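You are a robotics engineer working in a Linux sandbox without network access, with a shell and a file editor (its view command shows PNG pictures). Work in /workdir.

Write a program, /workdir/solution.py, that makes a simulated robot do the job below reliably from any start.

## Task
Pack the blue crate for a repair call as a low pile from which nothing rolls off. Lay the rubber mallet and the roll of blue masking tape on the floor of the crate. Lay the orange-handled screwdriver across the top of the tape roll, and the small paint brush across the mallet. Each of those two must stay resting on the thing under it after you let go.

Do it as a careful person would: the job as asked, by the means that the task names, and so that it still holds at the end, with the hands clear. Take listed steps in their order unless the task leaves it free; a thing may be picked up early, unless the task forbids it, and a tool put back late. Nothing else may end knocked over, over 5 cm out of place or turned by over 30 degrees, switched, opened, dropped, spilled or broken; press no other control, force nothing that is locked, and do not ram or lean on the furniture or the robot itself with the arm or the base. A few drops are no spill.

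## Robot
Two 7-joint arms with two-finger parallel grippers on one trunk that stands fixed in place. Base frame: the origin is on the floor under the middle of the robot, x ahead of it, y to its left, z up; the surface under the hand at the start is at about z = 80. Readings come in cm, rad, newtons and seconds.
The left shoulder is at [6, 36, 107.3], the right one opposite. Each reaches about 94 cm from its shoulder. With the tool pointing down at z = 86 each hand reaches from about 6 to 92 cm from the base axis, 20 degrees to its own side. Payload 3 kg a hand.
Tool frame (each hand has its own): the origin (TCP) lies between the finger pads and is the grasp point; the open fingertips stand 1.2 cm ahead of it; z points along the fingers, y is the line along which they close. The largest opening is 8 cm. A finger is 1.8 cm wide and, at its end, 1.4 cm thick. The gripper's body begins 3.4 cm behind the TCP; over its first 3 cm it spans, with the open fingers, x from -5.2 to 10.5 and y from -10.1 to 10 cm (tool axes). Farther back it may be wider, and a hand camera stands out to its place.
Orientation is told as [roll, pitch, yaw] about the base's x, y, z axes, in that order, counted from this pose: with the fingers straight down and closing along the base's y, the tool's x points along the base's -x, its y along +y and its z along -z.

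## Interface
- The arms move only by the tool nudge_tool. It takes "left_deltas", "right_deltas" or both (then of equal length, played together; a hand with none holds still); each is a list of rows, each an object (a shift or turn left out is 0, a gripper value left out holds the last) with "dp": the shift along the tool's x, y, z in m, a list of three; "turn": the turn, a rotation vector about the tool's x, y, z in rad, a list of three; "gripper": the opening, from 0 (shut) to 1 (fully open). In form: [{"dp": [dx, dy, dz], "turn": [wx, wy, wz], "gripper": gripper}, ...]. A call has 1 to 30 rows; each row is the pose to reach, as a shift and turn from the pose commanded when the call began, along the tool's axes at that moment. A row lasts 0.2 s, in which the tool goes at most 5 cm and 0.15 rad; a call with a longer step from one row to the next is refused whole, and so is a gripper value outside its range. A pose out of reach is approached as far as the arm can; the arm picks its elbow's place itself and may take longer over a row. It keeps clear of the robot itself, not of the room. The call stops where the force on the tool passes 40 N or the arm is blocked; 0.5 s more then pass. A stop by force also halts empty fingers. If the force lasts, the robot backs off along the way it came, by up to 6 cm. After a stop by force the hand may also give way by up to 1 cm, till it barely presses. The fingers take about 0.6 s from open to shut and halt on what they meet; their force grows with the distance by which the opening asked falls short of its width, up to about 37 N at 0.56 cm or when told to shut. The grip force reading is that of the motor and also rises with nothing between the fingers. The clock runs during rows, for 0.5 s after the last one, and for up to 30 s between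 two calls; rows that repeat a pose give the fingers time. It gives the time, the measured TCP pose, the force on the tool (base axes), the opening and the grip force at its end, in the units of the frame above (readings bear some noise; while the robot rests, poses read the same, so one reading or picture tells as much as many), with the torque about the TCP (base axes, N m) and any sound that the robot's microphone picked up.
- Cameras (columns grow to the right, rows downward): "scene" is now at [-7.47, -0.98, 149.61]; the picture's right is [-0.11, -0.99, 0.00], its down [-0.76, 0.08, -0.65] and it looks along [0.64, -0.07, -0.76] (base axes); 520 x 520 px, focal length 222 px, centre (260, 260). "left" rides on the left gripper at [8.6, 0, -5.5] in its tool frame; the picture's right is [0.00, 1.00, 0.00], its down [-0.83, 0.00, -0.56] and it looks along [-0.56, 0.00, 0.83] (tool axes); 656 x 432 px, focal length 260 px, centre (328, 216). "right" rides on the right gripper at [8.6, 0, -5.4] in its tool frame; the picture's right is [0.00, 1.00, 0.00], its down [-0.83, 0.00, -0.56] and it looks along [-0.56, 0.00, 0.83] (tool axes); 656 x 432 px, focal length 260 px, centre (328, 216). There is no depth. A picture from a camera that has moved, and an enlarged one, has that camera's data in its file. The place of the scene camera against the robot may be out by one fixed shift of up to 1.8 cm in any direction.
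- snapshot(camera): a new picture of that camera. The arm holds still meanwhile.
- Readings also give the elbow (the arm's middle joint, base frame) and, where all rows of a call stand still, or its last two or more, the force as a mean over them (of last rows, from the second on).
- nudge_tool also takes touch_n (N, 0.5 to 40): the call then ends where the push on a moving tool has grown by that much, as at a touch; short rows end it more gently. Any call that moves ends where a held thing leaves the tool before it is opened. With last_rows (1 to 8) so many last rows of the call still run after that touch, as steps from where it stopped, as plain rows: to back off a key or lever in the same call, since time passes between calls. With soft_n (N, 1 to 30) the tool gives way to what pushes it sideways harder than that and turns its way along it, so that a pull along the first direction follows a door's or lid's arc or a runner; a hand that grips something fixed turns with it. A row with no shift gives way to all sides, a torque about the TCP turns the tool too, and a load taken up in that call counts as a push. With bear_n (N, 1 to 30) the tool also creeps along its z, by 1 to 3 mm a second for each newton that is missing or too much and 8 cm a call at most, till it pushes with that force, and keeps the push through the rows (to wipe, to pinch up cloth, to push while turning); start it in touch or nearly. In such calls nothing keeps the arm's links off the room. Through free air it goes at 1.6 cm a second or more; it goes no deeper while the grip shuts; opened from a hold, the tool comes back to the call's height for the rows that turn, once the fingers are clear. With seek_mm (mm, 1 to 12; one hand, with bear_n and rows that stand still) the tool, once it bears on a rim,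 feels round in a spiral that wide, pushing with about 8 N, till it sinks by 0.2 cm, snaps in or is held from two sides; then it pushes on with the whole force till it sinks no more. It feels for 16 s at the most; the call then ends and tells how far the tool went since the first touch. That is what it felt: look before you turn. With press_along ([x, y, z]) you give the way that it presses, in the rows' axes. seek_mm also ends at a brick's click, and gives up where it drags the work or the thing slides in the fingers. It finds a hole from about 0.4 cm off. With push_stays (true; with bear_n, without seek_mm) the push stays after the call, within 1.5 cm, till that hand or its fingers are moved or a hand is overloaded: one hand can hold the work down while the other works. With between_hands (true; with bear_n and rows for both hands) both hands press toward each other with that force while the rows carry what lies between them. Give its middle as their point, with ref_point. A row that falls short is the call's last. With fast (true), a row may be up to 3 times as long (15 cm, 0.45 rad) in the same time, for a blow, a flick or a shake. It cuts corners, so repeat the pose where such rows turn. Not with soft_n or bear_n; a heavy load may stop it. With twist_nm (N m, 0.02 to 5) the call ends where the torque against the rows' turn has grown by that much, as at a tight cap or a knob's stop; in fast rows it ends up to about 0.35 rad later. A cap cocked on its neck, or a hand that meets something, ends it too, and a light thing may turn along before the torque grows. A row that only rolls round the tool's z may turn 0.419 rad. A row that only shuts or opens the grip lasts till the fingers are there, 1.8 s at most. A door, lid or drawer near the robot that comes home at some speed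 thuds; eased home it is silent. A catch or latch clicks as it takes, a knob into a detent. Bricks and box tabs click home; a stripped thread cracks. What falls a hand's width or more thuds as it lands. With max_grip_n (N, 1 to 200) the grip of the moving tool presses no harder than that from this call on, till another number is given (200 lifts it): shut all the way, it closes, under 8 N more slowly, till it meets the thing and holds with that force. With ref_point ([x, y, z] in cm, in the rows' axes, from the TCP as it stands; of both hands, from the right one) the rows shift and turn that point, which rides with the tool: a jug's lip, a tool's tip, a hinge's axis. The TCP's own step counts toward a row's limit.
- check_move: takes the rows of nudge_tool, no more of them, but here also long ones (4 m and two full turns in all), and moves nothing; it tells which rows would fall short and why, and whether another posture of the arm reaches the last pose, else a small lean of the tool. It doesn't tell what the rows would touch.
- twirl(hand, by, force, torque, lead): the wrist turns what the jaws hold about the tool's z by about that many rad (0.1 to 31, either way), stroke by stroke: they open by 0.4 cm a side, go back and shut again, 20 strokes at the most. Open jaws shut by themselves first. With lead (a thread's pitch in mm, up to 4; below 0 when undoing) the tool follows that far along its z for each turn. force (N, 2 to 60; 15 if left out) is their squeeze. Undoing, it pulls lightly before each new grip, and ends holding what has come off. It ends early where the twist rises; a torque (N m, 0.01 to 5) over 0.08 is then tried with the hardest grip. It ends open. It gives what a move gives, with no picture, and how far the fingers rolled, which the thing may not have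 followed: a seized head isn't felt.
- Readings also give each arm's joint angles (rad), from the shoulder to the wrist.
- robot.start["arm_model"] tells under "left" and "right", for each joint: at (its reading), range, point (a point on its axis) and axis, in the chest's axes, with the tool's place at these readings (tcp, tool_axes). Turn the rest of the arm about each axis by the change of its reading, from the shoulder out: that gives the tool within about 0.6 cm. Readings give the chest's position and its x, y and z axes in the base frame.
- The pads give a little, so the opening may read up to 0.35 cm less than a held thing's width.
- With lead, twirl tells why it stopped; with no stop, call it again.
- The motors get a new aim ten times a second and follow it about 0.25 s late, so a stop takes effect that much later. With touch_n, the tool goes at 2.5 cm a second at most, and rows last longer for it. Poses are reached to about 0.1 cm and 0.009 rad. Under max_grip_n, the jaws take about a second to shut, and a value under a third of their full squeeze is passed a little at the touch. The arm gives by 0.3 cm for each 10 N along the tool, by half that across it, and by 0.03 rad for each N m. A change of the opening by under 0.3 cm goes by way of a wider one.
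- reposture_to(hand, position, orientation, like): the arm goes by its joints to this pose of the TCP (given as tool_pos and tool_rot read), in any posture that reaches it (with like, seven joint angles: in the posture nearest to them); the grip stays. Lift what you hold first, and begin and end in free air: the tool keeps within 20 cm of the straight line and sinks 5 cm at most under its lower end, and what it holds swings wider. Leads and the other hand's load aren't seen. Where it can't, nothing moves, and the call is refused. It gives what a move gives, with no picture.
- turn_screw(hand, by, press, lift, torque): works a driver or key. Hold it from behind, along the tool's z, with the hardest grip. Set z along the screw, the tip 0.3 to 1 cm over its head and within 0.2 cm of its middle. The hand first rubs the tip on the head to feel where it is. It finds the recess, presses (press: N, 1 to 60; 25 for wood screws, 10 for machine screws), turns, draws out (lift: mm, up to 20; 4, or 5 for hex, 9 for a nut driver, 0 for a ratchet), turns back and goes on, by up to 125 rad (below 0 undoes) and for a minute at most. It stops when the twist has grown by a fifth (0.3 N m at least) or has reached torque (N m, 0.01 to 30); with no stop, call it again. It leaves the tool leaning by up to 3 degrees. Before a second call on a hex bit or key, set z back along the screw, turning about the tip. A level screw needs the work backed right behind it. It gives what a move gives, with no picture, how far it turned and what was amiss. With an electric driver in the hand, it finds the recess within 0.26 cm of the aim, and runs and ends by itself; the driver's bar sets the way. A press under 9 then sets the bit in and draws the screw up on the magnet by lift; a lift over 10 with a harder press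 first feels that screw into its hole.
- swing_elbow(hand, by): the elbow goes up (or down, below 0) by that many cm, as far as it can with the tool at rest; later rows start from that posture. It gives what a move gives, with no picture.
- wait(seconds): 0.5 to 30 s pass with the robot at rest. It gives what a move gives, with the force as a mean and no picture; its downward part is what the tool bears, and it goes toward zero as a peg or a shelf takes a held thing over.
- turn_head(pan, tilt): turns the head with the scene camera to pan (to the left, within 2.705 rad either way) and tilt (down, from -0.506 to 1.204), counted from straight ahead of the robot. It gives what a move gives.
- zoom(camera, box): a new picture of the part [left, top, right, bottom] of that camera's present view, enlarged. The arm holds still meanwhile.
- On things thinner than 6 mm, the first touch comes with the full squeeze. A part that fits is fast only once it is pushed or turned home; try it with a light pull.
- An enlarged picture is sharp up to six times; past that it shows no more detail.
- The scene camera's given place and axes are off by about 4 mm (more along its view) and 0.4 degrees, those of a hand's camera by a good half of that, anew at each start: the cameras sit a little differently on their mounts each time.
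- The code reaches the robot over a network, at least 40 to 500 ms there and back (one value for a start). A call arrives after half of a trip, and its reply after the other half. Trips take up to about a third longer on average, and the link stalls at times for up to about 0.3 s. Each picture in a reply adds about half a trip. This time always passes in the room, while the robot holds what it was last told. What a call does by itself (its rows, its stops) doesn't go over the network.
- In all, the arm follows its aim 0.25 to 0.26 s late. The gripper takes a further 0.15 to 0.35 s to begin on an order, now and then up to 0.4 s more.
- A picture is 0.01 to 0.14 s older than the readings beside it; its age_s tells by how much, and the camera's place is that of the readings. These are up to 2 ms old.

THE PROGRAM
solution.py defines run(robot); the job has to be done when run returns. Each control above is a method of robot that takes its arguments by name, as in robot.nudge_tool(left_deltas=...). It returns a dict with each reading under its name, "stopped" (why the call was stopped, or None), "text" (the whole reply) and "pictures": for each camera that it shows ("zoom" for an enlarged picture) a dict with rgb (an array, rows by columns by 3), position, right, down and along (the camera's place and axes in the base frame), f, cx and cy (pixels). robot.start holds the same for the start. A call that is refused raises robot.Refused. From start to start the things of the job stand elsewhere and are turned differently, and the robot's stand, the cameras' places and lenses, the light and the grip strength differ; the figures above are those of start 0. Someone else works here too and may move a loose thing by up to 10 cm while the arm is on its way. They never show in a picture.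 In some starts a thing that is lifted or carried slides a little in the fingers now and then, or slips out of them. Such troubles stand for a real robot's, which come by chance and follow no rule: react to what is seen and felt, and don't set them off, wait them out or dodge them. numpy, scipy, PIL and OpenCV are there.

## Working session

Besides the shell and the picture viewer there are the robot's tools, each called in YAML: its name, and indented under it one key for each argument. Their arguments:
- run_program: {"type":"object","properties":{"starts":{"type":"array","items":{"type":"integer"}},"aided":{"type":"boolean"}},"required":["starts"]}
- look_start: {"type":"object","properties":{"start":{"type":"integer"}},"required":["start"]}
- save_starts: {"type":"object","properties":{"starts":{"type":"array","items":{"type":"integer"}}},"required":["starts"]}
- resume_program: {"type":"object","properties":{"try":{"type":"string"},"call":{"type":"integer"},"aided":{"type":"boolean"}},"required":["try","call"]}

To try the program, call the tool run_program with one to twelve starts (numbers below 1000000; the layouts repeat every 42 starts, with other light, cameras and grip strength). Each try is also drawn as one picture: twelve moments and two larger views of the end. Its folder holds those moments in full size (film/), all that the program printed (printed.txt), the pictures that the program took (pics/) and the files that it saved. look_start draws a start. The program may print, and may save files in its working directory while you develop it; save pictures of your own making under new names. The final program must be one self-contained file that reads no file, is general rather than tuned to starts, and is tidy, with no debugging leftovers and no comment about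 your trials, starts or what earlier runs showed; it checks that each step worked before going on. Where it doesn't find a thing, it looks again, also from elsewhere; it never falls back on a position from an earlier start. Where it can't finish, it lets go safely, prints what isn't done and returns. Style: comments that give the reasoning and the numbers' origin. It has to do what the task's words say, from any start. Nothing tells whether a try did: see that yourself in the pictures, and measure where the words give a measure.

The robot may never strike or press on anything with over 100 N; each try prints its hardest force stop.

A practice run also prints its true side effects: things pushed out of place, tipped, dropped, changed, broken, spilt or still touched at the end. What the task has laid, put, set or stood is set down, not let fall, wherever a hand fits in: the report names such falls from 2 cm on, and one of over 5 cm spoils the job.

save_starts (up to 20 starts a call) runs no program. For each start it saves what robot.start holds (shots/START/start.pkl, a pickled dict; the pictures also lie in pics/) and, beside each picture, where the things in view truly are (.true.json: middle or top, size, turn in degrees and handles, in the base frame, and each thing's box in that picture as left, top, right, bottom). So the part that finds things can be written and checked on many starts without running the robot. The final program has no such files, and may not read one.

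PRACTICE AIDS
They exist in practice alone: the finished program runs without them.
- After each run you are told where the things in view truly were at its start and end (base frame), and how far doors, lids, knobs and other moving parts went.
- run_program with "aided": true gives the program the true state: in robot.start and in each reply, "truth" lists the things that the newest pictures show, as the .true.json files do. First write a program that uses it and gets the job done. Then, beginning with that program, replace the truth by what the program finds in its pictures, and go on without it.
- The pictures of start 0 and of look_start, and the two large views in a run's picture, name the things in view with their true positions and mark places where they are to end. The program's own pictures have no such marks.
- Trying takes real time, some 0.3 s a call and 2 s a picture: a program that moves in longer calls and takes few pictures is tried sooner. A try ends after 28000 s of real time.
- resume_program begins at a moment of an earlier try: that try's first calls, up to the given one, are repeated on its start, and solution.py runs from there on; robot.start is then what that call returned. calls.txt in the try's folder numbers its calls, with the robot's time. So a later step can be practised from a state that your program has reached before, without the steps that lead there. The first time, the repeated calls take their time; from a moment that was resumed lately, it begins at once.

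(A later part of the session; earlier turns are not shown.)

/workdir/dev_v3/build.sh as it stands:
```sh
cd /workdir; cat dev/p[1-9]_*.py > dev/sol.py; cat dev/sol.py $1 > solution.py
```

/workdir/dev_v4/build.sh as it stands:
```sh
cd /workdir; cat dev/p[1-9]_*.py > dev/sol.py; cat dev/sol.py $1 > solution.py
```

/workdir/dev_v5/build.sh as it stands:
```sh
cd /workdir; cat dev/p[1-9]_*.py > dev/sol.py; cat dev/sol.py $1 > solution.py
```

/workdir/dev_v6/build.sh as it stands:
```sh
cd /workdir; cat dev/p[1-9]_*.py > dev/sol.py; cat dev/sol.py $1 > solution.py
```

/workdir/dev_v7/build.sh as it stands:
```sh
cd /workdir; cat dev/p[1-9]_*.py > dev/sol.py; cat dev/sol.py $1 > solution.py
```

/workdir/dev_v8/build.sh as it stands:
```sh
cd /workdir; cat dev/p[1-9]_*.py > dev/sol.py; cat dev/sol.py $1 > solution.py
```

```bash
cd /workdir/dev; sed -n 1,330p p3_plan.py
```

```text
# ------------------------------------------------------------------------------------ planning

HOVER_Z = 99.5      # TCP height at which the hand is clear of the rim
RELEASE = 1.6       # by so much the fingers open to let go
HOOK_GAP = 2.6      # from the crate's wall to the TCP: half the shut fingers and 1.2 cm to spare
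IMPOSSIBLE = 1000.0  # cost of what cannot be done; an easy move costs about 0 to 3
LONGEST_SPAN = 71.3  # shoulder to wrist; the stretched arm measures 71.9
LEAST_BEND = 0.17    # forearm to tool; with less the wrist nears its singular, straight pose
TWIST_RANGE = (-3.648, 2.077)  # of the last joint

# The hand as balls (x, y, z, radius) in the tool's frame: body, side box, camera, last link, knob.
HAND = np.array([
    *((x, y, z, 0) for x, z in ((-2.1, -3.5), (2.1, -3.5), (-2.6, -9), (2.6, -9)) for y in np.linspace(-9.8, 9.8, 7)),
    *((x, y, -6, 0) for x in (-2.6, 2.6) for y in (-10.1, 10.1)),
    *((x, y, z, 0) for x, z in ((-5.2, -4.9), (-5.2, -8.8)) for y in (-1.6, 1.6)),
    *((x, y, z, 0) for x, z in ((8.7, -5.3), (10.6, -6.4), (9.5, -8.5)) for y in (-1.6, 1.6)), (6, 0, -8, 1.5),
    (0, 0, -14, 4.7), (0, 0, -20.7, 5.2), (0, -7.5, -13, 2), (0, 7.5, -13, 2)])


def finger_points(opening):
    """Points in the tool's frame, for each opening: the eight corners of the fingertips, four of the
    knuckles, and three on the way along which the fingers shut."""
    tip, knuckle = corners((-0.9, 0.9), (0, 1.4), (1.2,)), corners((-1.0, 1.0), (2.0,), (-1.0,))
    points = np.r_[tip, tip * [1, -1, 1], knuckle, knuckle * [1, -1, 1], [(0, 0, 1.2)] * 3]
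    sides = np.repeat([1, -1, 1, -1, 0.5, 0, -0.5], [4, 4, 2, 2, 1, 1, 1])[:, None] * [0, 0.5, 0]
    return points + np.asarray(opening)[..., None, None] * sides


def posture(side, tools):
    """The arm (side: 1 left, -1 right) at these tool poses, elbow up, from its link lengths.

    Returns shoulder-to-wrist span, the wrist's bend and twist, and balls that cover the forearm.
    """
    shoulder = np.array([6.0, 36.0 * side, 107.3])
    across, along = tools[..., :3, 0], tools[..., :3, 2]
    flange = tools[..., :3, 3] - 20.7 * along
    forearm = unit(flange - shoulder)
    for _ in range(5):  # the wrist sits 8.8 cm beside the tool's axis, toward the forearm
        inward = unit(np.sum(forearm * along, -1, keepdims=True) * along - forearm)
        wrist = flange + 8.8 * inward
        span = np.linalg.norm(wrist - shoulder, axis=-1, keepdims=True)
        line = (wrist - shoulder) / span
        up = unit([0, 0, 1] - line[..., 2:] * line)
        drop = np.arccos(np.clip((span ** 2 + 39.28 ** 2 - 32.66 ** 2) / (2 * 39.28 * span), -1, 1)) + 0.211
        forearm = np.cos(drop) * line - np.sin(drop) * up
    bend = np.arcsin(np.clip(-np.sum(along * (np.sin(drop) * line + np.cos(drop) * up), -1), -1, 1))
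    twist = side * np.arctan2(np.sum(np.cross(across, inward) * along, -1), np.sum(across * inward, -1))
    middle = np.mean(TWIST_RANGE)
    inner = side * np.cross(inward, along)  # the wrist's housing stands out to this side
    balls = [wrist - back * forearm + out * inner for back, out in ((0, 0), (0, 8), (9, 8), (18, 4), (28, 0))]
    return span[..., 0], bend, middle + wrap(twist - middle), np.stack(balls, -2), np.array([5.5, 5.3, 4.0, 5.5, 6.5])


def turn_between(side, a, b):
    """About how far the hand turns from a to b, going the way round that keeps the last joint in its range."""
    bearings = [np.arctan2(tool[..., 1, 3] - 36.0 * side, tool[..., 0, 3] - 6.0) for tool in (a, b)]
    return side * (posture(side, b)[2] - posture(side, a)[2]) + bearings[1] - bearings[0]


def strain(value, least, easy):
    """A cost that is 0 from `easy` on, 1 at `least` and impossible beyond."""
    x = np.maximum(0, (easy - value) / (easy - least))
    return np.where(x > 1, IMPOSSIBLE * x, x * x)


def prism_distance(level, above):
    """Distance to an upright prism from the level distance to its outline and the height over its top."""
    return np.hypot(np.maximum(level, 0), np.maximum(above, 0)) + np.minimum(np.maximum(level, above), 0)


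def bar_distance(points, bar):
    a, b, radius, _ = bar
    dx, dy = points[..., 0] - a[0], points[..., 1] - a[1]
    ux, uy = b[:2] - a[:2]
    t = np.clip((dx * ux + dy * uy) / (ux * ux + uy * uy + 1e-9), 0, 1)
    return np.hypot(dx - t * ux, dy - t * uy) - radius


def bars_at(bars, where):
    """A thing's bars in the base frame."""
    out = []
    for a, b, radius, top in bars:
        a, b = apply(where, [(*a, 0), (*b, 0)])
        out.append((a, b, radius, max(a[2], b[2]) + top))
    return out


def apart(thing, other):
    """Level clearance between two things."""
    points = apply(thing.pose, thing.balls)
    return min((bar_distance(points, bar) - thing.radii).min() for bar in bars_at(other.bars, other.pose))


def hover_over(tools, height=HOVER_Z):
    out = tools.copy()
    out[..., 2, 3] = np.maximum(out[..., 2, 3], height)
    return out


def cheapest(costs, *arrays):
    """For each index on the first of three axes: the least cost and what belongs to it in each array."""
    at = np.arange(len(costs)), *np.unravel_index(costs.reshape(len(costs), -1).argmin(1), costs.shape[1:])
    return [a[at] for a in (costs, *arrays)]


class Grasps:
    """The ways to hold a thing: the tool's pose in its frame, the width gripped, and a cost."""

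    def __init__(self, thing):
        hold, pitch, roll = combos(np.arange(len(thing.holds)), np.linspace(-0.84, 0.84, 15), thing.rolls)
        x, y, z, yaw, self.width, cost = np.array(thing.holds, float)[hold].T
        # Most things lie a little aslant; taking that out lets a plain grasp be upright.
        self.tool = pose(x, y, z, pitch=-thing.pitch) @ pose(yaw=yaw, pitch=pitch, roll=roll) @ DOWN
        self.firm = ~np.isnan(cost)
        self.plain = np.isin(np.round(np.abs(pitch), 2), (0.0, 0.36)) & (roll == 0)
        self.cost = np.where(self.firm, cost, 2.0) + 3 * pitch ** 2 + 12 * roll ** 2
        body = apply(self.tool, HAND[:, :3])  # leaning far, it would meet the thing itself
        free = [prism_distance(bar_distance(body, bar), body[..., 2] - bar[3]) for bar in bars_at(thing.bars, pose())]
        self.cost += strain((np.min(free, 0) - HAND[:, 3]).min(-1), 0.0, 1.0)


class Room:
    """What is known of table, pile, crate and things, and what it costs to work among them."""

    def __init__(self):
        self.things = self.mallet, self.tape, self.screwdriver, self.brush = Mallet(), Tape(), Screwdriver(), Brush()
        self.screwdriver.support, self.brush.support = self.tape, self.mallet
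        self.grasps = {thing: Grasps(thing) for thing in self.things}
        self.crate = None
        self.near = self.right = self.left = self.pile_end = None
        self.pile_front = np.inf
        self.failures = []  # tool poses at which something went wrong

    def in_crate(self, points):
        return (np.abs(apply(inverse(self.crate), points)[..., :2]) < RIM_INNER).all(-1)

    def holds(self, thing):
        return thing.pose is not None and self.in_crate(thing.pose[None, :3, 3])[0]

    def move_crate(self, where):
        for thing in filter(self.holds, self.things):
            thing.pose = where @ inverse(self.crate) @ thing.pose
        self.crate = where

    def surface(self, where):
        return np.where(self.in_crate(where[..., None, :3, 3])[..., 0], FLOOR_Z, TABLE_Z)

    def flat(self, thing, where):
        return thing.lying(*where[:2, 3], yaw_of(where), self.surface(where))

    def lies_flat(self, thing, where):
        return where[2, 3] < self.surface(where) + thing.height + 1.0 and tilt_of(where) < 0.17

    def can_slide(self, thing):
        """Not if it is up on the rim or leans on it."""
        return thing.pose[2, 3] < FLOOR_Z + 6.0

    def rest(self, thing, where, others):
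        """How the thing would rest at this place and heading: with its centre of mass as low as the
        surface and those of the others that lie flat there allow."""
        surface, flat = self.surface(where), self.flat(thing, where)
        points, ground = apply(flat, thing.balls), np.zeros(len(thing.balls))
        for other in others:
            if self.lies_flat(other, other.pose):
                for bar in bars_at(other.bars, other.pose):
                    ground = np.maximum(ground, (bar_distance(points, bar) < -0.3) * (bar[3] - 0.3 - surface))
        slopes = np.linspace(-0.6, 0.6, 25)
        lifts = (ground + np.outer(slopes, thing.balls[:, 0] - thing.balance)).max(1)
        k = np.argmin(lifts + 1.5 * np.abs(slopes))  # within 1.5 cm of balance it is taken to lie level
        return raised(flat, lifts[k]) @ pose(thing.balance, pitch=slopes[k]) @ pose(-thing.balance)

    def wall_distance(self, points, inside):
        """Distance to the crate for points (N, M, 3) that belong inside or outside it (N)."""
        uv = np.abs(apply(inverse(self.crate), points)[..., :2])
        outer = prism_distance(*np.moveaxis(uv - CRATE_HALF, -1, 0))
        level = np.where(inside[..., None], (RIM_INNER - uv).min(-1), outer)
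        return prism_distance(level, points[..., 2] - RIM_Z)

    def pile_distance(self, points):
        return prism_distance(self.pile_front - points[..., 0], self.pile_end - points[..., 1])

    def edge_distance(self, points):
        x, y = points[..., 0], points[..., 1]
        return np.minimum(x - self.near, np.minimum(y - self.right, self.left - y))

    def edge_cost(self, thing, poses):
        """A thing that rolls or slips near the table's edge is lost; they bounce up to 20 cm far."""
        centres = apply(poses, [(thing.balance, 0, 0)])[..., 0, :]
        return 6 * strain(self.edge_distance(centres), 0.0, 20.0) * (self.surface(poses) == TABLE_Z)

    def known(self, but=None):
        return [thing for thing in self.things if thing is not but and thing.pose is not None]

    def others(self, thing):
        """Bars of all that is in the way of work on this thing: its support is not, but for its bulk."""
        bars = []
        for other in self.known(but=thing):
            supports = other is thing.support and self.holds(other)
            bars += bars_at(other.bars[:other.bulky] if supports else other.bars, other.pose)
        return bars

    def clearance(self, side, tools, opening, bars):
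        """How near forearm, hand and fingers come to crate, pile, table and the bars, at each tool pose."""
        balls, radii = posture(side, tools)[3:]
        body = np.concatenate([balls, apply(tools, HAND[:, :3])], -2)
        points = np.concatenate([body, apply(tools, finger_points(opening))], -2)
        free = np.minimum(self.wall_distance(points, self.in_crate(tools[:, :3, 3])), self.pile_distance(points))
        # The crate's corners are thickened, as they could poke in between the hand's points.
        posts = [(corner, corner, 1.0, RIM_Z) for corner in apply(self.crate, CRATE_CORNERS)]
        for bar in bars + posts:  # loose things are seen from close by and give way, so they may come nearer
            free = np.minimum(free, prism_distance(bar_distance(points, bar), points[..., 2] - bar[3]) + 0.4)
        of_body, of_fingers = np.split(free, [body.shape[1]], axis=1)
        of_body = np.minimum(of_body, body[..., 2] - self.surface(tools)[:, None]) - np.r_[radii, HAND[:, 3]]
        return np.minimum(of_body.min(1), of_fingers.min(1))

    def hand_cost(self, side, tools, opening, bars, slack=0.0):
        """Cost of coming straight down to these tool poses: reach, wrist limits and clearance.

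        With a slack of 1 the limits keep almost no margin for error.
        """
        span, bend, twist = posture(side, np.array([tools, hover_over(tools)]))[:3]
        twist_left = np.minimum(twist.min(0) - TWIST_RANGE[0], TWIST_RANGE[1] - twist.max(0))
        cost = (strain(-span.max(0), -LONGEST_SPAN - 0.45 * slack, -69.0)
                + strain(bend.min(0), LEAST_BEND - 0.05 * slack, 0.45)
                + strain(twist_left, 0.2 - 0.1 * slack, 0.6))
        for failure in self.failures:  # so that the next try differs
            cost += 2.0 * (gap(tools, failure) < 1.5) * (1 + (angle_between(tools, failure) < 0.2))
        some = cost < IMPOSSIBLE  # clearance is dear to compute
        free = self.clearance(side, tools[some], np.broadcast_to(opening, some.shape)[some], bars)
        cost[some] += 3 * strain(free, 0.8 - 0.6 * slack, 2.5)
        return cost

    def free_space(self, thing, poses, bars, thin=0.0):
        """Level clearance of the thing at these poses from crate, pile, the bars and the table's edge.

        Its parts with a radius under `thin` are left out.
        """
        points = apply(poses, thing.balls)
        inside = self.in_crate(poses[..., None, :3, 3])[..., 0]
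        free = np.minimum(self.wall_distance(points, inside), self.pile_distance(points))
        for bar in bars:
            free = np.minimum(free, bar_distance(points, bar))
        free = np.where(inside[..., None], free, np.minimum(free, self.edge_distance(points) + 1.0))
        return (free - thing.radii)[..., thing.radii > thin].min(-1)

    def picks(self, side, thing, where, which, ends=None):
        """The best pick for each chosen grasp (and pose of the thing, if there are several), with
        little turning from there to the tool poses `ends`.

        Returns cost, tool pose, opening, and the thing's pose once the fingers have shut.
        """
        grasps = self.grasps[thing]
        width = grasps.width[which, None, None]
        frames = (where[..., None, :, :] @ thing.same)[..., None, :, :]
        tools = frames @ grasps.tool[which, None, None]
        # Beside a wall the open hand may come down off centre; shutting then draws the thing over.
        aside = np.array([0.0, -1.0, 1.0])
        draw = (aside * (3.3 - width / 2))[..., None] * tools[..., :3, 1]
        tools, frames = (shifted(np.broadcast_to(f, draw.shape[:3] + (4, 4)), draw) for f in (tools, frames))
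        opening = np.broadcast_to(np.where(aside == 0, np.minimum(width + 2.6, 8.0), 8.0), draw.shape[:3])
        # A leaning hand is drawn back until its lowest fingertip clears the surface.
        lowest = apply(tools, finger_points(opening)[..., :8, :])[..., 2].min(-1)
        back = np.maximum(0, self.surface(tools) + 0.25 - lowest) / -tools[..., 2, 2]
        tools = shifted(tools, -back[..., None] * tools[..., :3, 2])
        bars = self.others(thing) + (bars_at(thing.bars[:thing.bulky], where) if where.ndim == 2 else [])
        cost = np.empty(draw.shape[:3])
        for firm in (True, False):  # a hold for dragging may be on the bulk itself
            rows = grasps.firm[which] == firm
            cost[rows] = self.hand_cost(side, tools[rows], opening[rows], bars if firm else self.others(thing))
        cost += 3 * strain(-back, -0.7, 0.0) + 3 * np.abs(aside) + 2 * tilt_of(tools) ** 2
        if ends is not None:
            cost += 0.5 * np.abs(turn_between(side, tools, ends[:, None, None]))
        return cheapest(cost, tools, opening, frames)

    def places(self, side, thing, goals, goal_costs, held, width, slack=0.0, now=None, loyalty=0.0):
        """The best set-down for each hold (the tool in the thing's frame): cost, tool pose, thing's pose.

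        `loyalty` is the cost of each radian and each 10 cm from the tool pose `now`.
        """
        frames = goals[:, None] @ thing.same
        tools = frames @ held[:, None, None]
        cost = self.hand_cost(side, tools, np.reshape(width + RELEASE, (-1, 1, 1)), self.others(thing), slack)
        cost += goal_costs[:, None] + 2 * tilt_of(tools) ** 2
        if thing is self.screwdriver:  # leaning sideways, a fingertip would come down before the handle
            cost += strain(-np.abs(tools[..., 2, 1]), -0.1, 0.0)
        if now is not None:
            turn = np.maximum(angle_between(now, tools), np.abs(turn_between(side, now, tools)))
            cost += loyalty * (turn + gap(now, tools) / 10)
        return cheapest(cost, tools, np.broadcast_to(frames, tools.shape))

    def spots(self, spacing, margin):
        """Points on the table and the crate's floor, up to `margin` from the table's edge, short of the pile."""
        x, y = combos(np.arange(self.near + margin, self.pile_front + 8, spacing),
                      np.arange(self.right + margin, self.left - margin, spacing))
        points = np.c_[x, y, 0 * x]
        points[:, 2] = np.where(self.in_crate(points), FLOOR_Z, TABLE_Z)
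        return points[self.pile_distance(points) > 0]

    def stops(self, thing, avoiding=None):
        """Free poses in which the thing could be put down for a while; if it is to make way for
        another, on the table and a hand's width from that."""
        spots = self.spots(4.0, 3.0)
        index, turn = combos(np.arange(len(spots)), around(1 if thing is self.tape else 12))
        x, y, z = spots[index].T
        stops = thing.lying(x, y, yaw_of(thing.pose) + turn, z)
        bars = [(a, b, radius + 8.0 * (other is avoiding), top)
                for other in self.known(but=thing) for a, b, radius, top in bars_at(other.bars, other.pose)]
        return stops[(self.free_space(thing, stops, bars) > 2.5) & ((z == TABLE_Z) | (avoiding is None))]

    def ceiling(self):
        """The highest point on the table, but for the pile. A thing that is lost may lie on the rim;
        the mallet may lean on it, and then stands up to z = 108."""
        tops = [bar[3] for thing in self.known() for bar in bars_at(thing.bars, thing.pose)]
        lost = [108.0 if thing is self.mallet else RIM_Z + 4.0 for thing in self.things if thing.pose is None]
        return max([RIM_Z, *tops, *lost])

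    def ground(self, points, radii, carried):
        """The top of what lies within 2.5 cm of under each ball. Flat things are taken to be anywhere."""
        uv = np.abs(apply(inverse(self.crate), points)[..., :2])
        wall = np.maximum((RIM_INNER - uv).min(-1), prism_distance(*np.moveaxis(uv - CRATE_HALF, -1, 0)))
        top = np.where(wall < radii + 2.5, RIM_Z, TABLE_Z + 2.0)
        for other in self.known(but=carried):
            for bar in bars_at(other.bars, other.pose):
                top = np.maximum(top, (bar_distance(points, bar) < radii + 2.5) * bar[3])
        return top

    def free_path(self, side, start, end, carried=None, held=None):
        """Tool poses from start to end, in reach and off the pile. The empty hand goes over everything;
        a carried thing rises only where it must, so that it never has far to fall."""
        turns = Rotation.from_matrix((np.array([start, end]) @ DOWN)[:, :3, :3])
```

```bash
cd /workdir/dev; sed -n 330,660p p3_plan.py; cat hook.py
```

```text
        turns = Rotation.from_matrix((np.array([start, end]) @ DOWN)[:, :3, :3])
        headings = 2 * np.arctan2(*turns.as_quat()[:, 2:].T)
        leans = (Rotation.from_rotvec(np.outer(-headings, (0, 0, 1))) * turns).as_rotvec()
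        shoulder, turn = np.array([6.0, 36.0 * side]), turn_between(side, start, end)
        turn += wrap(headings[1] - headings[0] - turn)
        share = np.linspace(0, 1, int(max(gap(start, end) / 2, abs(turn) / 0.06)) + 2)
        position = start[:3, 3] + np.outer(share, end[:3, 3] - start[:3, 3])
        lean = leans[0] + np.outer(share, leans[1] - leans[0])
        load = apply(inverse(held), carried.underside) if carried else np.zeros((0, 3))
        body = np.r_[HAND[:, :3], finger_points(8.0), load]
        radii = np.pad(HAND[:, 3], (0, len(body) - len(HAND)))
        for _ in range(40):
            tools = pose(*position.T, headings[0] + share * turn)
            tools[:, :3, :3] = tools[:, :3, :3] @ Rotation.from_rotvec(lean).as_matrix()
            tools = tools @ DOWN
            span, bend = posture(side, tools)[:2]
            points = apply(tools, body)
            ground = self.ground(points, radii, carried) if carried else self.ceiling()
            height = position[:, 2] + (ground + 2.5 + radii - points[..., 2]).max(1)
            height = np.maximum.accumulate(np.maximum(height, np.r_[height[1:], 0]))  # up a step early, and staying up
            position[:, 2] = np.maximum(position[:, 2], height)
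            position[:, 0] -= np.maximum(0, (points[..., 0] + radii).max(1) + 3.0 - self.pile_front)
            position[:, :2] -= unit(position[:, :2] - shoulder) * np.maximum(0, span - LONGEST_SPAN)[:, None]
            lean *= 1 - 0.5 * np.clip(LEAST_BEND + 0.03 - bend, 0, 0.2)[:, None]
            if np.abs(position - tools[:, :3, 3]).max() < 0.05 and bend.min() > LEAST_BEND + 0.02:
                break
        return tools


def floor_goal(room, thing, mirror):
    """The mallet lies 21 degrees off the long walls, head near one end, and the tape in the corner left
    free. That leaves about 2 cm round all four things and the hand."""
    u, v = mirror
    if thing is room.tape:
        return room.crate @ thing.lying(8.0 * u, 2.5 * v, 0.0, 0.0)
    return room.crate @ thing.lying(-0.4 * u, -4.0 * v, np.arctan2(v * np.sin(0.37), -u * np.cos(0.37)), 0.0)


BRUSH_RISE = 1.38  # from the shaft's axis to that of the brush on it


def brush_goals(mallet):
    """The brush square across the shaft, either way round, and a cost that favours the mallet's middle."""
    x, yaw = combos(np.arange(-1.0, 5.1, 1.0), (-np.pi / 2, np.pi / 2))
    return mallet @ pose(x, 0, BRUSH_RISE, yaw) @ pose(-Brush.balance), 0.08 * x ** 2


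def screwdriver_goals(tape):
    """The screwdriver over the tape's middle in any direction. With that middle under x = -3 its handle
    beds in the near side of the ring and its shaft on the far side, tip 4 degrees down."""
    yaw = around(48)
    return pose(*tape[:2, 3], FLOOR_Z + 2.5 + 1.15, yaw, 0.07) @ pose(3.0), np.zeros(len(yaw))


def top_goals(room, thing, mallet, tape):
    """The goals of screwdriver or brush that have room, with mallet and tape at these poses."""
    mallet_bars, tape_bars = bars_at(room.mallet.bars, mallet), bars_at(room.tape.bars, tape)
    goals, costs = brush_goals(mallet)
    bars = tape_bars + mallet_bars[:room.mallet.bulky]
    if thing is room.brush and room.holds(room.screwdriver):
        bars += bars_at(room.screwdriver.bars, room.screwdriver.pose)
    costs = costs + 4 * strain(room.free_space(room.brush, goals, bars), 0.3, 2.0)
    if thing is room.screwdriver:  # it must leave room for the brush
        brushes = np.argsort(costs)[:4]
        bars = mallet_bars + [bar for k in brushes for bar in bars_at(room.brush.bars, goals[k])]
        goals, costs = screwdriver_goals(tape)
        costs = costs + 4 * strain(room.free_space(thing, goals, bars), 0.3, 2.0)
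    keep = costs <= max(costs.min(), IMPOSSIBLE - 1)
    return goals[keep], costs[keep]


def goals_for(room, thing, mirror, laid):
    """Poses in which the thing may end, and their costs, given the things laid so far."""
    if thing.support is None:
        return floor_goal(room, thing, mirror)[None], np.zeros(1)
    bases = (base.pose if base in laid and base.pose is not None else floor_goal(room, base, mirror)
             for base in (room.mallet, room.tape))
    return top_goals(room, thing, *bases)


# A carry ends in the crate or, with a stop, somewhere from where that can be done. A stroke moves
# a thing without a grasp, and a haul moves the crate.
Carry = namedtuple('Carry', 'cost side tool opening gripped width firm stop')
Stroke = namedtuple('Stroke', 'cost side start end result')
Haul = namedtuple('Haul', 'cost side start shift')
SIDES = (1, -1)


def plan_carry(room, thing, goals, goal_costs):
    """The cheapest way to take the thing straight to one of the goals, and the cost of placing alone."""
    grasps = room.grasps[thing]
    firm = np.flatnonzero(grasps.firm)
    plans, placing = [], np.inf
    for side in SIDES:
        place, ends, _ = room.places(side, thing, goals, goal_costs, grasps.tool[firm], grasps.width[firm])
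        place += grasps.cost[firm]
        pick, tools, openings, frames = room.picks(side, thing, thing.pose, firm, ends)
        cost = pick + place
        k = np.argmin(cost)
        plans.append(Carry(cost[k], side, tools[k], openings[k], frames[k], grasps.width[firm[k]], True, None))
        placing = min(placing, place.min())
    return min(plans, key=lambda plan: plan.cost), placing


def plan_stopover(room, thing, goals, goal_costs, stops, inside_cost=0.0):
    """The cheapest way to lift or drag the thing to a stop from which either arm can take it on, or None."""
    grasps = room.grasps[thing]
    firm = np.flatnonzero(grasps.firm)
    onward = np.full(len(stops), np.inf)
    for side in SIDES:
        place = room.places(side, thing, goals, goal_costs, grasps.tool[firm], grasps.width[firm])[0]
        place = np.minimum(place, 12.0) + grasps.cost[firm]  # what blocks the goal now may be gone by then
        for k in np.argsort(place)[:3] if len(stops) else ():
            onward = np.minimum(onward, place[k] + room.picks(side, thing, stops, np.full(len(stops), firm[k]))[0])
    turns = np.abs(wrap(yaw_of(stops) - yaw_of(thing.pose)))
    onward = 2 * onward + 0.04 * gap(stops, thing.pose) + 0.4 * turns  # doubled, as a stop is for making it easy
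    onward += inside_cost * (room.surface(stops) > TABLE_Z) + room.edge_cost(thing, stops)
    stops, turns, onward = (a[onward < IMPOSSIBLE] for a in (stops, turns, onward))
    plans, others = [], room.others(thing)
    for side in SIDES if len(stops) else ():
        pick, tools, openings, frames = room.picks(side, thing, thing.pose, np.arange(len(grasps.cost)))
        pick += grasps.cost
        order = np.argsort(pick)[:np.sum(pick < IMPOSSIBLE)]
        for k in (*order[grasps.firm[order]][:12], *order[~grasps.firm[order]][:8 * room.can_slide(thing)]):
            held = inverse(frames[k]) @ tools[k]
            carry = Carry(pick[k], side, tools[k], openings[k], frames[k], grasps.width[k], grasps.firm[k], None)
            if grasps.firm[k]:
                cost, _, stop = room.places(side, thing, stops, onward, held[None], grasps.width[k])
                plans.append(carry._replace(cost=pick[k] + cost[0], stop=stop[0]))
                continue
            # A drag needs a free straight way, for the thing and for the hand.
            ends = stops @ inverse(room.flat(thing, thing.pose)) @ frames[k]
            cost = onward + room.hand_cost(side, ends @ held, openings[k], others) + strain(-turns, -0.6, 0.0)
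            for j in np.argsort(cost)[:8]:
                way = blend(frames[k], ends[j], np.linspace(0, 1, 12))
                if (cost[j] < IMPOSSIBLE and is_free(room, thing, way, others)
                        and room.hand_cost(side, way @ held, grasps.width[k], others).max() < IMPOSSIBLE):
                    plans.append(carry._replace(cost=pick[k] + cost[j], stop=ends[j]))
                    break
    return min(plans, key=lambda plan: plan.cost, default=None)


def is_free(room, thing, way, bars, thin=0.0):
    """Whether the thing can slide through these poses: never tighter than 1 cm, or than at first."""
    free = room.free_space(thing, way, bars, thin)
    return free.min() > min(1.0, free[0] - 0.2)


def awkwardness(room, side, thing, poses):
    """By how many cm the best plain grasp lacks reach or room, for each pose of the thing."""
    grasps = room.grasps[thing]
    plain = (thing.same[::3, None] if thing is room.tape else np.eye(4)) @ grasps.tool[grasps.plain]
    tools = poses[:, None] @ plain.reshape(-1, 4, 4)
    width, cost = (np.resize(a[grasps.plain], tools.shape[:2]).ravel() for a in (grasps.width, grasps.cost))
    free = room.clearance(side, tools.reshape(-1, 4, 4), width + 2.6, room.others(thing))
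    lack = np.maximum(0, posture(side, hover_over(tools))[0].ravel() - 68.0) + np.maximum(0, 2.0 - free) + 0.5 * cost
    return lack.reshape(len(poses), -1).min(1)


def pushed(thing, where, spots, shifts, spread):
    """The poses through which the thing goes as each of these spots of it is pushed by its shift.

    It yields by sliding and turning, in the shares that the spread of its friction sets.
    """
    way = [np.tile(where, (len(spots), 1, 1))]
    for _ in range(4):
        middle = apply(way[-1], [(thing.rub[0], 0, 0)])[:, 0]
        lever = (apply(way[-1], spots[:, None])[:, 0] - middle) * [1, 1, 0]
        turn = np.cross(lever, shifts / 4) / (spread ** 2 + (lever ** 2).sum(1))[:, None]
        way.append(pose(*(middle + shifts / 4 - np.cross(turn, lever)).T, turn[:, 2]) @ pose(*-middle.T) @ way[-1])
    return np.stack(way, 1)


def stroking_hands():
    """Poses of the shut hand at six points along a stroke, lowest point at the origin, and their costs.

    It may lean any way, and straighten up as it goes.
    """
    yaw, toward, lean, ease = combos(around(16), around(16), np.linspace(0, 0.84, 8), (1.0, 0.7))
    hands = pose(yaw=toward, pitch=-np.linspace(lean, lean * ease, 6)) @ pose(yaw=yaw - toward) @ DOWN
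    tip = np.clip(-hands[..., 2, :3] / 0.2, -1, 1) * [0.9, 1.4, 1.2]
    return shifted(hands, -np.einsum('...ij,...j->...i', hands[..., :3, :3], tip)), 2 * lean ** 2 + (1 - ease)


def plan_stroke(room, thing):
    """The cheapest stroke of the shut fingertips that brings the thing nearer or off a wall, or None.

    Set on the table behind the thing they rake it along surely; on top of it they need friction.
    """
    if not room.can_slide(thing):
        return None
    side = 1 if thing.pose[1, 3] > 0 else -1
    index, turn, length, on_top = combos(np.arange(len(thing.spots)), around(16), (3.8, 7.0), (False, True))
    x, y, top, half = np.array(thing.spots)[index].T
    across = np.abs(np.sin(turn)) if thing is not room.tape else (x * np.cos(turn) + y * np.sin(turn) > 4.6) * 1.0
    spread = np.full(len(index), thing.rub[1])
    fit = (across > 0.67) | on_top & (thing is not room.tape)
    if thing is room.screwdriver:  # its rubber sticks to the table: from the top it only rolls, onto its next flat
        fit &= ~on_top | (across > 0.99) & (length < 4.0) & (half > 1.0)
        spread[on_top] = np.inf
    surface, bearing = room.surface(thing.pose), yaw_of(thing.pose) + turn
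    direction = np.c_[np.cos(bearing), np.sin(bearing), 0 * bearing]
    ways = pushed(thing, room.flat(thing, thing.pose), np.c_[x, y, top], direction * length[:, None], spread)
    others, bulk = room.others(thing), bars_at(thing.bars[:thing.bulky], thing.pose)
    free = [k for k in np.flatnonzero(fit) if is_free(room, thing, ways[k], others, thin=0.5)]
    lack = awkwardness(room, side, thing, np.r_[ways[free, -1], thing.pose[None]])
    prices = 0.7 * lack[:-1] + (on_top * (3.0 - across))[free]
    prices += room.edge_cost(thing, ways[free, -1]) - room.edge_cost(thing, thing.pose)
    hands, hand_costs = stroking_hands()
    best = Stroke(IMPOSSIBLE, *[None] * 4)
    # At the very end of its reach the hand may come down short of the best spot on top.
    options = [(price + 3 * short, k, short) for price, after, k in zip(prices, lack, free) if after < lack[-1] - 0.4
               for short in ((0.0, 0.7, 1.4) if on_top[k] else (0.0,))]
    for price, k, short in sorted(options):
        if price >= best.cost:
            break
        behind = 0.2 + 0.7 * across[k] - short if on_top[k] else (half[k] + 1.9) / across[k]
        spot = apply(thing.pose, [(x[k], y[k], 0)])[0] - behind * direction[k]
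        spot[2] = spot[2] + top[k] - 0.3 if on_top[k] else surface + 0.4
        cost = price + hand_costs + room.hand_cost(side, shifted(hands[0], spot), 0.0, others + bulk, 0.8)
        some = np.argsort(cost)[:300]
        way = np.linspace(spot, spot + (length[k] + behind / 2) * direction[k], len(hands))
        tools = shifted(hands[:, some], way[:, None])
        cost = cost[some] + room.hand_cost(side, tools[1:], 0.0, others, 0.8).max(0)
        if cost.min() < best.cost:
            best = Stroke(cost.min(), side, *tools[[0, -1], cost.argmin()], ways[k, -1])
    return best if best.cost < IMPOSSIBLE else None


def plan_move(room, thing, goals, goal_costs, ready=True):
    """The next move for this thing, or None: the plain carry if it is easy, else the cheapest of all ways.

    Unless the pile is ready for it, it is only taken out of the crate.
    """
    best = plan_carry(room, thing, goals, goal_costs)[0] if ready else None
    planners = ((lambda: plan_stopover(room, thing, goals, goal_costs, room.stops(thing), 0.0 if ready else 10.0), 3.0),
                (lambda: plan_stroke(room, thing), 10.0))
    for planner, surcharge in planners:  # for the further moves that must follow
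        if cost_of(best) > max(9.0, surcharge + 3.0):
            plan = planner()
            if cost_of(plan) + surcharge < cost_of(best):
                best = plan._replace(cost=plan.cost + surcharge)
    return best if cost_of(best) < IMPOSSIBLE else None


def cost_of(plan):
    return IMPOSSIBLE if plan is None else min(plan.cost, IMPOSSIBLE)


def blocker(room, thing, plan, replan):
    """The nearest neighbour, if the thing would be much easier to get at without its neighbours."""
    near = {other: other.pose for other in room.known(but=thing) if apart(thing, other) < 12.0}
    if cost_of(plan) < 20.0 or not near:
        return None
    nearest = min(near, key=lambda other: apart(thing, other))
    for other in near:
        other.pose = None
    unhindered = cost_of(replan())
    for other, where in near.items():
        other.pose = where
    return nearest if unhindered + 12.0 < cost_of(plan) else None


def plan_haul(room, shift):
    """How to slide the crate by this shift, or None if it would meet something or hang far over an edge.

    The shut fingertips hook inside the wall that goes first, in line with the middle, so it trails straight.
    """
    end = shifted(room.crate, shift)
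    to_edge = room.edge_distance(np.array([room.crate, end])[:, :3, 3])
    to_pile = room.pile_distance(apply(end, CRATE_CORNERS))
    if to_edge[1] < min(to_edge[0] - 1.0, 12.0) or to_pile.min() < 1.5:
        return None
    for thing in itertools.filterfalse(room.holds, room.known()):
        way = blend(thing.pose, shifted(thing.pose, -shift), np.linspace(0, 1, 12))  # as the crate sees it
        free = (room.wall_distance(apply(way, thing.balls), np.array(False)) - thing.radii).min(1)
        if free.min() < min(1.0, free[0] - 0.2):
            return None
    along = np.abs(unit(shift) @ room.crate[:3, :2])
    hook = room.crate[:3, 3] + unit(shift) / (along / (RIM_INNER - HOOK_GAP)).max()
    hands = pose(*hook[:2], RIM_Z - 1.0, around(24)) @ DOWN
    costs = {side: sum(room.hand_cost(side, hover_over(shifted(hands, share * shift)), 0.0, []) for share in (0, 1))
             for side in SIDES}
    return min((Haul(cost.min(), side, hands[cost.argmin()], shift) for side, cost in costs.items()), key=cost_of)


def plan_making_room(room, thing, plan, replan):
    """A haul that can be undone again, if the thing would be much easier to get at after it."""
    crate, best, least = room.crate, None, cost_of(plan) - 15.0
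    if cost_of(plan) < 20.0 or room.holds(thing):
        return None
    for length, bearing in itertools.product((10.0, 17.0, 24.0), around(12)):
        shift = length * np.array([np.cos(bearing), np.sin(bearing), 0.0])
        haul = plan_haul(room, shift)
        cost = cost_of(haul) + 0.2 * length
        if cost < min(least, 20.0):
            room.move_crate(shifted(crate, shift))
            cost += cost_of(plan_haul(room, -shift)) + cost_of(replan())
            room.move_crate(crate)
            if cost < least:
                best, least = haul, cost
    return best


def best_mirror(room):
    """Of the floor plan's four mirror images, the one that is easiest to fill."""
    found = [thing.pose for thing in room.things]
    totals = {}
    for mirror in itertools.product((-1, 1), repeat=2):
        totals[mirror] = 0.0
        for done, thing in enumerate(room.things):
            goals, costs = goals_for(room, thing, mirror, room.things[:done])
            direct, placing = plan_carry(room, thing, goals, costs)
            totals[mirror] += min(direct.cost, 8.0 + placing) + placing
            thing.pose = goals[np.argmin(costs)]
        for thing, where in zip(room.things, found):
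            thing.pose = where
    return min(totals, key=totals.get)




# ===== DEV HOOK (not part of the final program) =====
import time as _time, pickle as _pickle, traceback as _tb
_NAMES={'rubber mallet':'mallet','masking tape':'tape','cross screwdriver':'screwdriver','paint brush':'brush','blue crate':'crate'}
_S=dict(truth={},n=0,t=0,job=None,pics=[])
_log=open('log.txt','w')
def L(*a): print(f"[{_S['n']} {_S['t']:.0f}s]",*a,file=_log,flush=True)
def _p(P): return 'None' if P is None else f"({P[0,3]:.2f},{P[1,3]:.2f},{P[2,3]:.2f} y{np.degrees(yaw_of(P)):.1f} p{np.degrees(np.arcsin(-P[2,0])):.1f} r{np.degrees(np.arcsin(P[2,1])):.1f})"
def _err(name,P):
    t=_S['truth'].get(name)
    if t is None or P is None: return ''
    a=np.radians(t['yaw']); d=P[:2,3]-t['centre'][:2]; per=180 if name=='crate' else 360
    return f"ERR s{d[0]*np.cos(a)+d[1]*np.sin(a):.2f} l{-d[0]*np.sin(a)+d[1]*np.cos(a):.2f} y{0 if name=='tape' else (np.degrees(yaw_of(P))-t['yaw']+per/2)%per-per/2:.1f} tz{t['centre'][2]} tilt{t.get('tilt')}"
class _Robot:
    def __init__(s,r): s._r=r; s.start=r.start; s.Refused=r.Refused
    def __getattr__(s,n):
        f=getattr(s._r,n)
        def g(**k):
            if _S['t']>1500: raise KeyError('dev time cap')
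            r=f(**k); _S['n']+=1; _S['t']=r.get('time_s',_S['t']); _S['last']=r
            if r.get('pictures'):
                _S['truth']={_NAMES[t['name']]:t for t in r.get('truth',[]) if t['name'] in _NAMES and 'centre' in t}
                j=_S['job']; a=j.arms[1 if k['camera']=='left' else -1]
                _S['pics'].append(dict(n=_S['n'],cam=k['camera'],tool=a.tool,opening=a.opening,truth=_S['truth'],thing=a.thing and a.thing.name,held=a.held,est={t.name:t.pose for t in j.room.things},crate=j.room.crate,mounting=a.mounting))
            if r.get('stopped'):
                h='left' if 'left_deltas' in k else 'right'
                L('   stop',r['stopped'][:(150 if 'as much as' not in r['stopped'] else 0)],r.get(h+'_tool_pos'),r.get(h+'_wrist_force'))
            return r
        return g
def _wrap(cls,name,before=None,after=None):
    f=getattr(cls,name)
    def g(*a,**k):
        if before: before(*a,**k)
        try: r=f(*a,**k)
        except Setback as e:
            if not getattr(e,'seen',0): L('SETBACK',e); e.seen=1
            raise
        if after: after(r,*a,**k)
        return r
    setattr(cls,name,g)
def _acc(r,j,t,fits,*x):
    b=max(fits,key=merit,default=None); L(' see',t.name,r,b and f'q{b.quality:.2f}/{b.share:.2f} n{len(fits)} '+_p(b.pose)+' '+_err(t.name,b.pose))
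_wrap(Job,'accept',after=_acc)
_wrap(Job,'recheck_crate',after=lambda r,j,v:L(' crate',_p(j.room.crate),_err('crate',j.room.crate)))
_wrap(Job,'see_held',after=lambda r,j,a,v:L(' held',a.thing.name,_p(inverse(a.held@DOWN)),f'open{a.opening}',_err(a.thing.name,a.tool@inverse(a.held))))
_wrap(Job,'see_below',after=lambda r,j,v,s:s and L(' below',s.name,_p(s.pose),_err(s.name,s.pose)))
_wrap(Job,'pick',before=lambda j,a,t,p:L('PICK',t.name,a.name,f'c{p.cost:.1f} o{p.opening:.1f} tilt{np.degrees(tilt_of(p.tool)):.0f}',_p(p.tool@DOWN),'at',apply(inverse(p.gripped),[p.tool[:3,3]])[0].round(1),'stop',_p(p.stop)),after=lambda r,j,a,t,p:L(' gripped',a.opening,_p(inverse(a.held@DOWN))))
_wrap(Job,'stroke',before=lambda j,a,t,p:L('STROKE',t.name,a.name,f'c{p.cost:.1f}',_p(p.start@DOWN),_p(p.end@DOWN)),after=lambda r,j,a,t,p:L(' ended',_p(a.tool@DOWN)))
_wrap(Job,'touch_down',after=lambda r,j,a,g,*x:L(' down',_p(g),f'dz{a.tool[2,3]-(g@a.held)[2,3]:.2f}'))
_wrap(Job,'drag',before=lambda j,a,s:L('DRAG',_p(s)))
_wrap(Job,'haul',before=lambda j,a,p:L('HAUL',a.name,f'c{p.cost:.1f}',_p(p.start@DOWN),p.shift.round(1)),after=lambda r,j,a,p:L(' hauled',_p(j.room.crate)))
_wrap(Job,'find',before=lambda j,t:L('FIND',t.name))
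_wrap(Job,'inspect',before=lambda j:L('INSPECT'))
_wrap(Job,'advance',before=lambda j:L('ADVANCE',[a.reply[a.name+'_joint angles'][0:3:2] for a in j.arms.values()]))
_wrap(Job,'next_move'); _wrap(Job,'calibrate',after=lambda r,j,a:L('CALIB',a.name,a.mounting.round(2)))
_wrap(Arm,'straighten',before=lambda a:L('STRAIGHTEN',a.name,a.reply[a.name+'_joint angles']),after=lambda r,a:L('  ->',a.reply[a.name+'_joint angles']))
_wrap(Job,'put'); _wrap(Job,'travel'); _wrap(Job,'go',before=lambda j,a,P:a.thing and L(' carry z',' '.join(f'{q[2,3]:.0f}' for q in P[::2]),f'turn{np.degrees(angle_between(P[0],P[-1])):.0f}',_p(P[-1]@DOWN)))
_cross=crossing
def crossing(b,m):
    r=_cross(b,m)
    import sys
    _S['c']=_S.get('c',0)+(sys._getframe(1).f_code.co_name=='balance')
    if sys._getframe(1).f_code.co_name=='balance' and _S['c']%2==0:
        T=_S['truth']; tr=''
        if 'brush' in T and 'mallet' in T: tr=_cross(*(pose(*T[n]['centre'],np.radians(T[n]['yaw'])) for n in('brush','mallet'))).round(2)
        L(' crossing',r.round(2),'true',tr,_p(b))
    return r
_init=Job.__init__
def _i(s,r): _init(s,r); _S['job']=s
Job.__init__=_i
_run=run
def run(robot):
    t0=_time.time()
    try: (globals().get('experiment') or _run)(_Robot(robot))
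    except Exception: L(_tb.format_exc()); print(_tb.format_exc()[-300:])
    L('END real',round(_time.time()-t0),'layings',{t.name:n for t,n in _S['job'].layings.items()})
    _pickle.dump(_S['pics'],open('pics.pkl','wb'))
```

```bash
cd /workdir; cp -r dev dev_v9; cd dev; bash build.sh; cd ..; tail -15 solution.py; grep -n -i "hook\b\|truth\|open(" solution.py | head; awk 'length>120' solution.py | wc -l; python -m pyflakes solution.py 2>&1 | head
```

```text
def crossing(brush, mallet):
    """Where the two long axes cross, seen from above: as x of the brush and as x of the mallet."""
    return np.linalg.lstsq(np.c_[brush[:2, 0], -mallet[:2, 0]], mallet[:2, 3] - brush[:2, 3], rcond=None)[0]


def run(robot):
    job = Job(robot)
    try:
        job.pack()
        print('Packed: mallet and tape on the floor of the crate, screwdriver on the tape, brush on the mallet.')
    except (Unfinished, Setback, robot.Refused) as reason:
        left = [thing.name for thing in job.undone()] + ['crate'] * job.crate_aside()
        print(f"Not finished: {reason}. Not in place: {', '.join(left)}.")
    finally:
        job.leave()
1178:    The shut fingertips hook inside the wall that goes first, in line with the middle, so it trails straight.
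1191:    hook = room.crate[:3, 3] + unit(shift) / (along / (RIM_INNER - HOOK_GAP)).max()
1192:    hands = pose(*hook[:2], RIM_Z - 1.0, around(24)) @ DOWN
0
python3.13: No module named pyflakes
```

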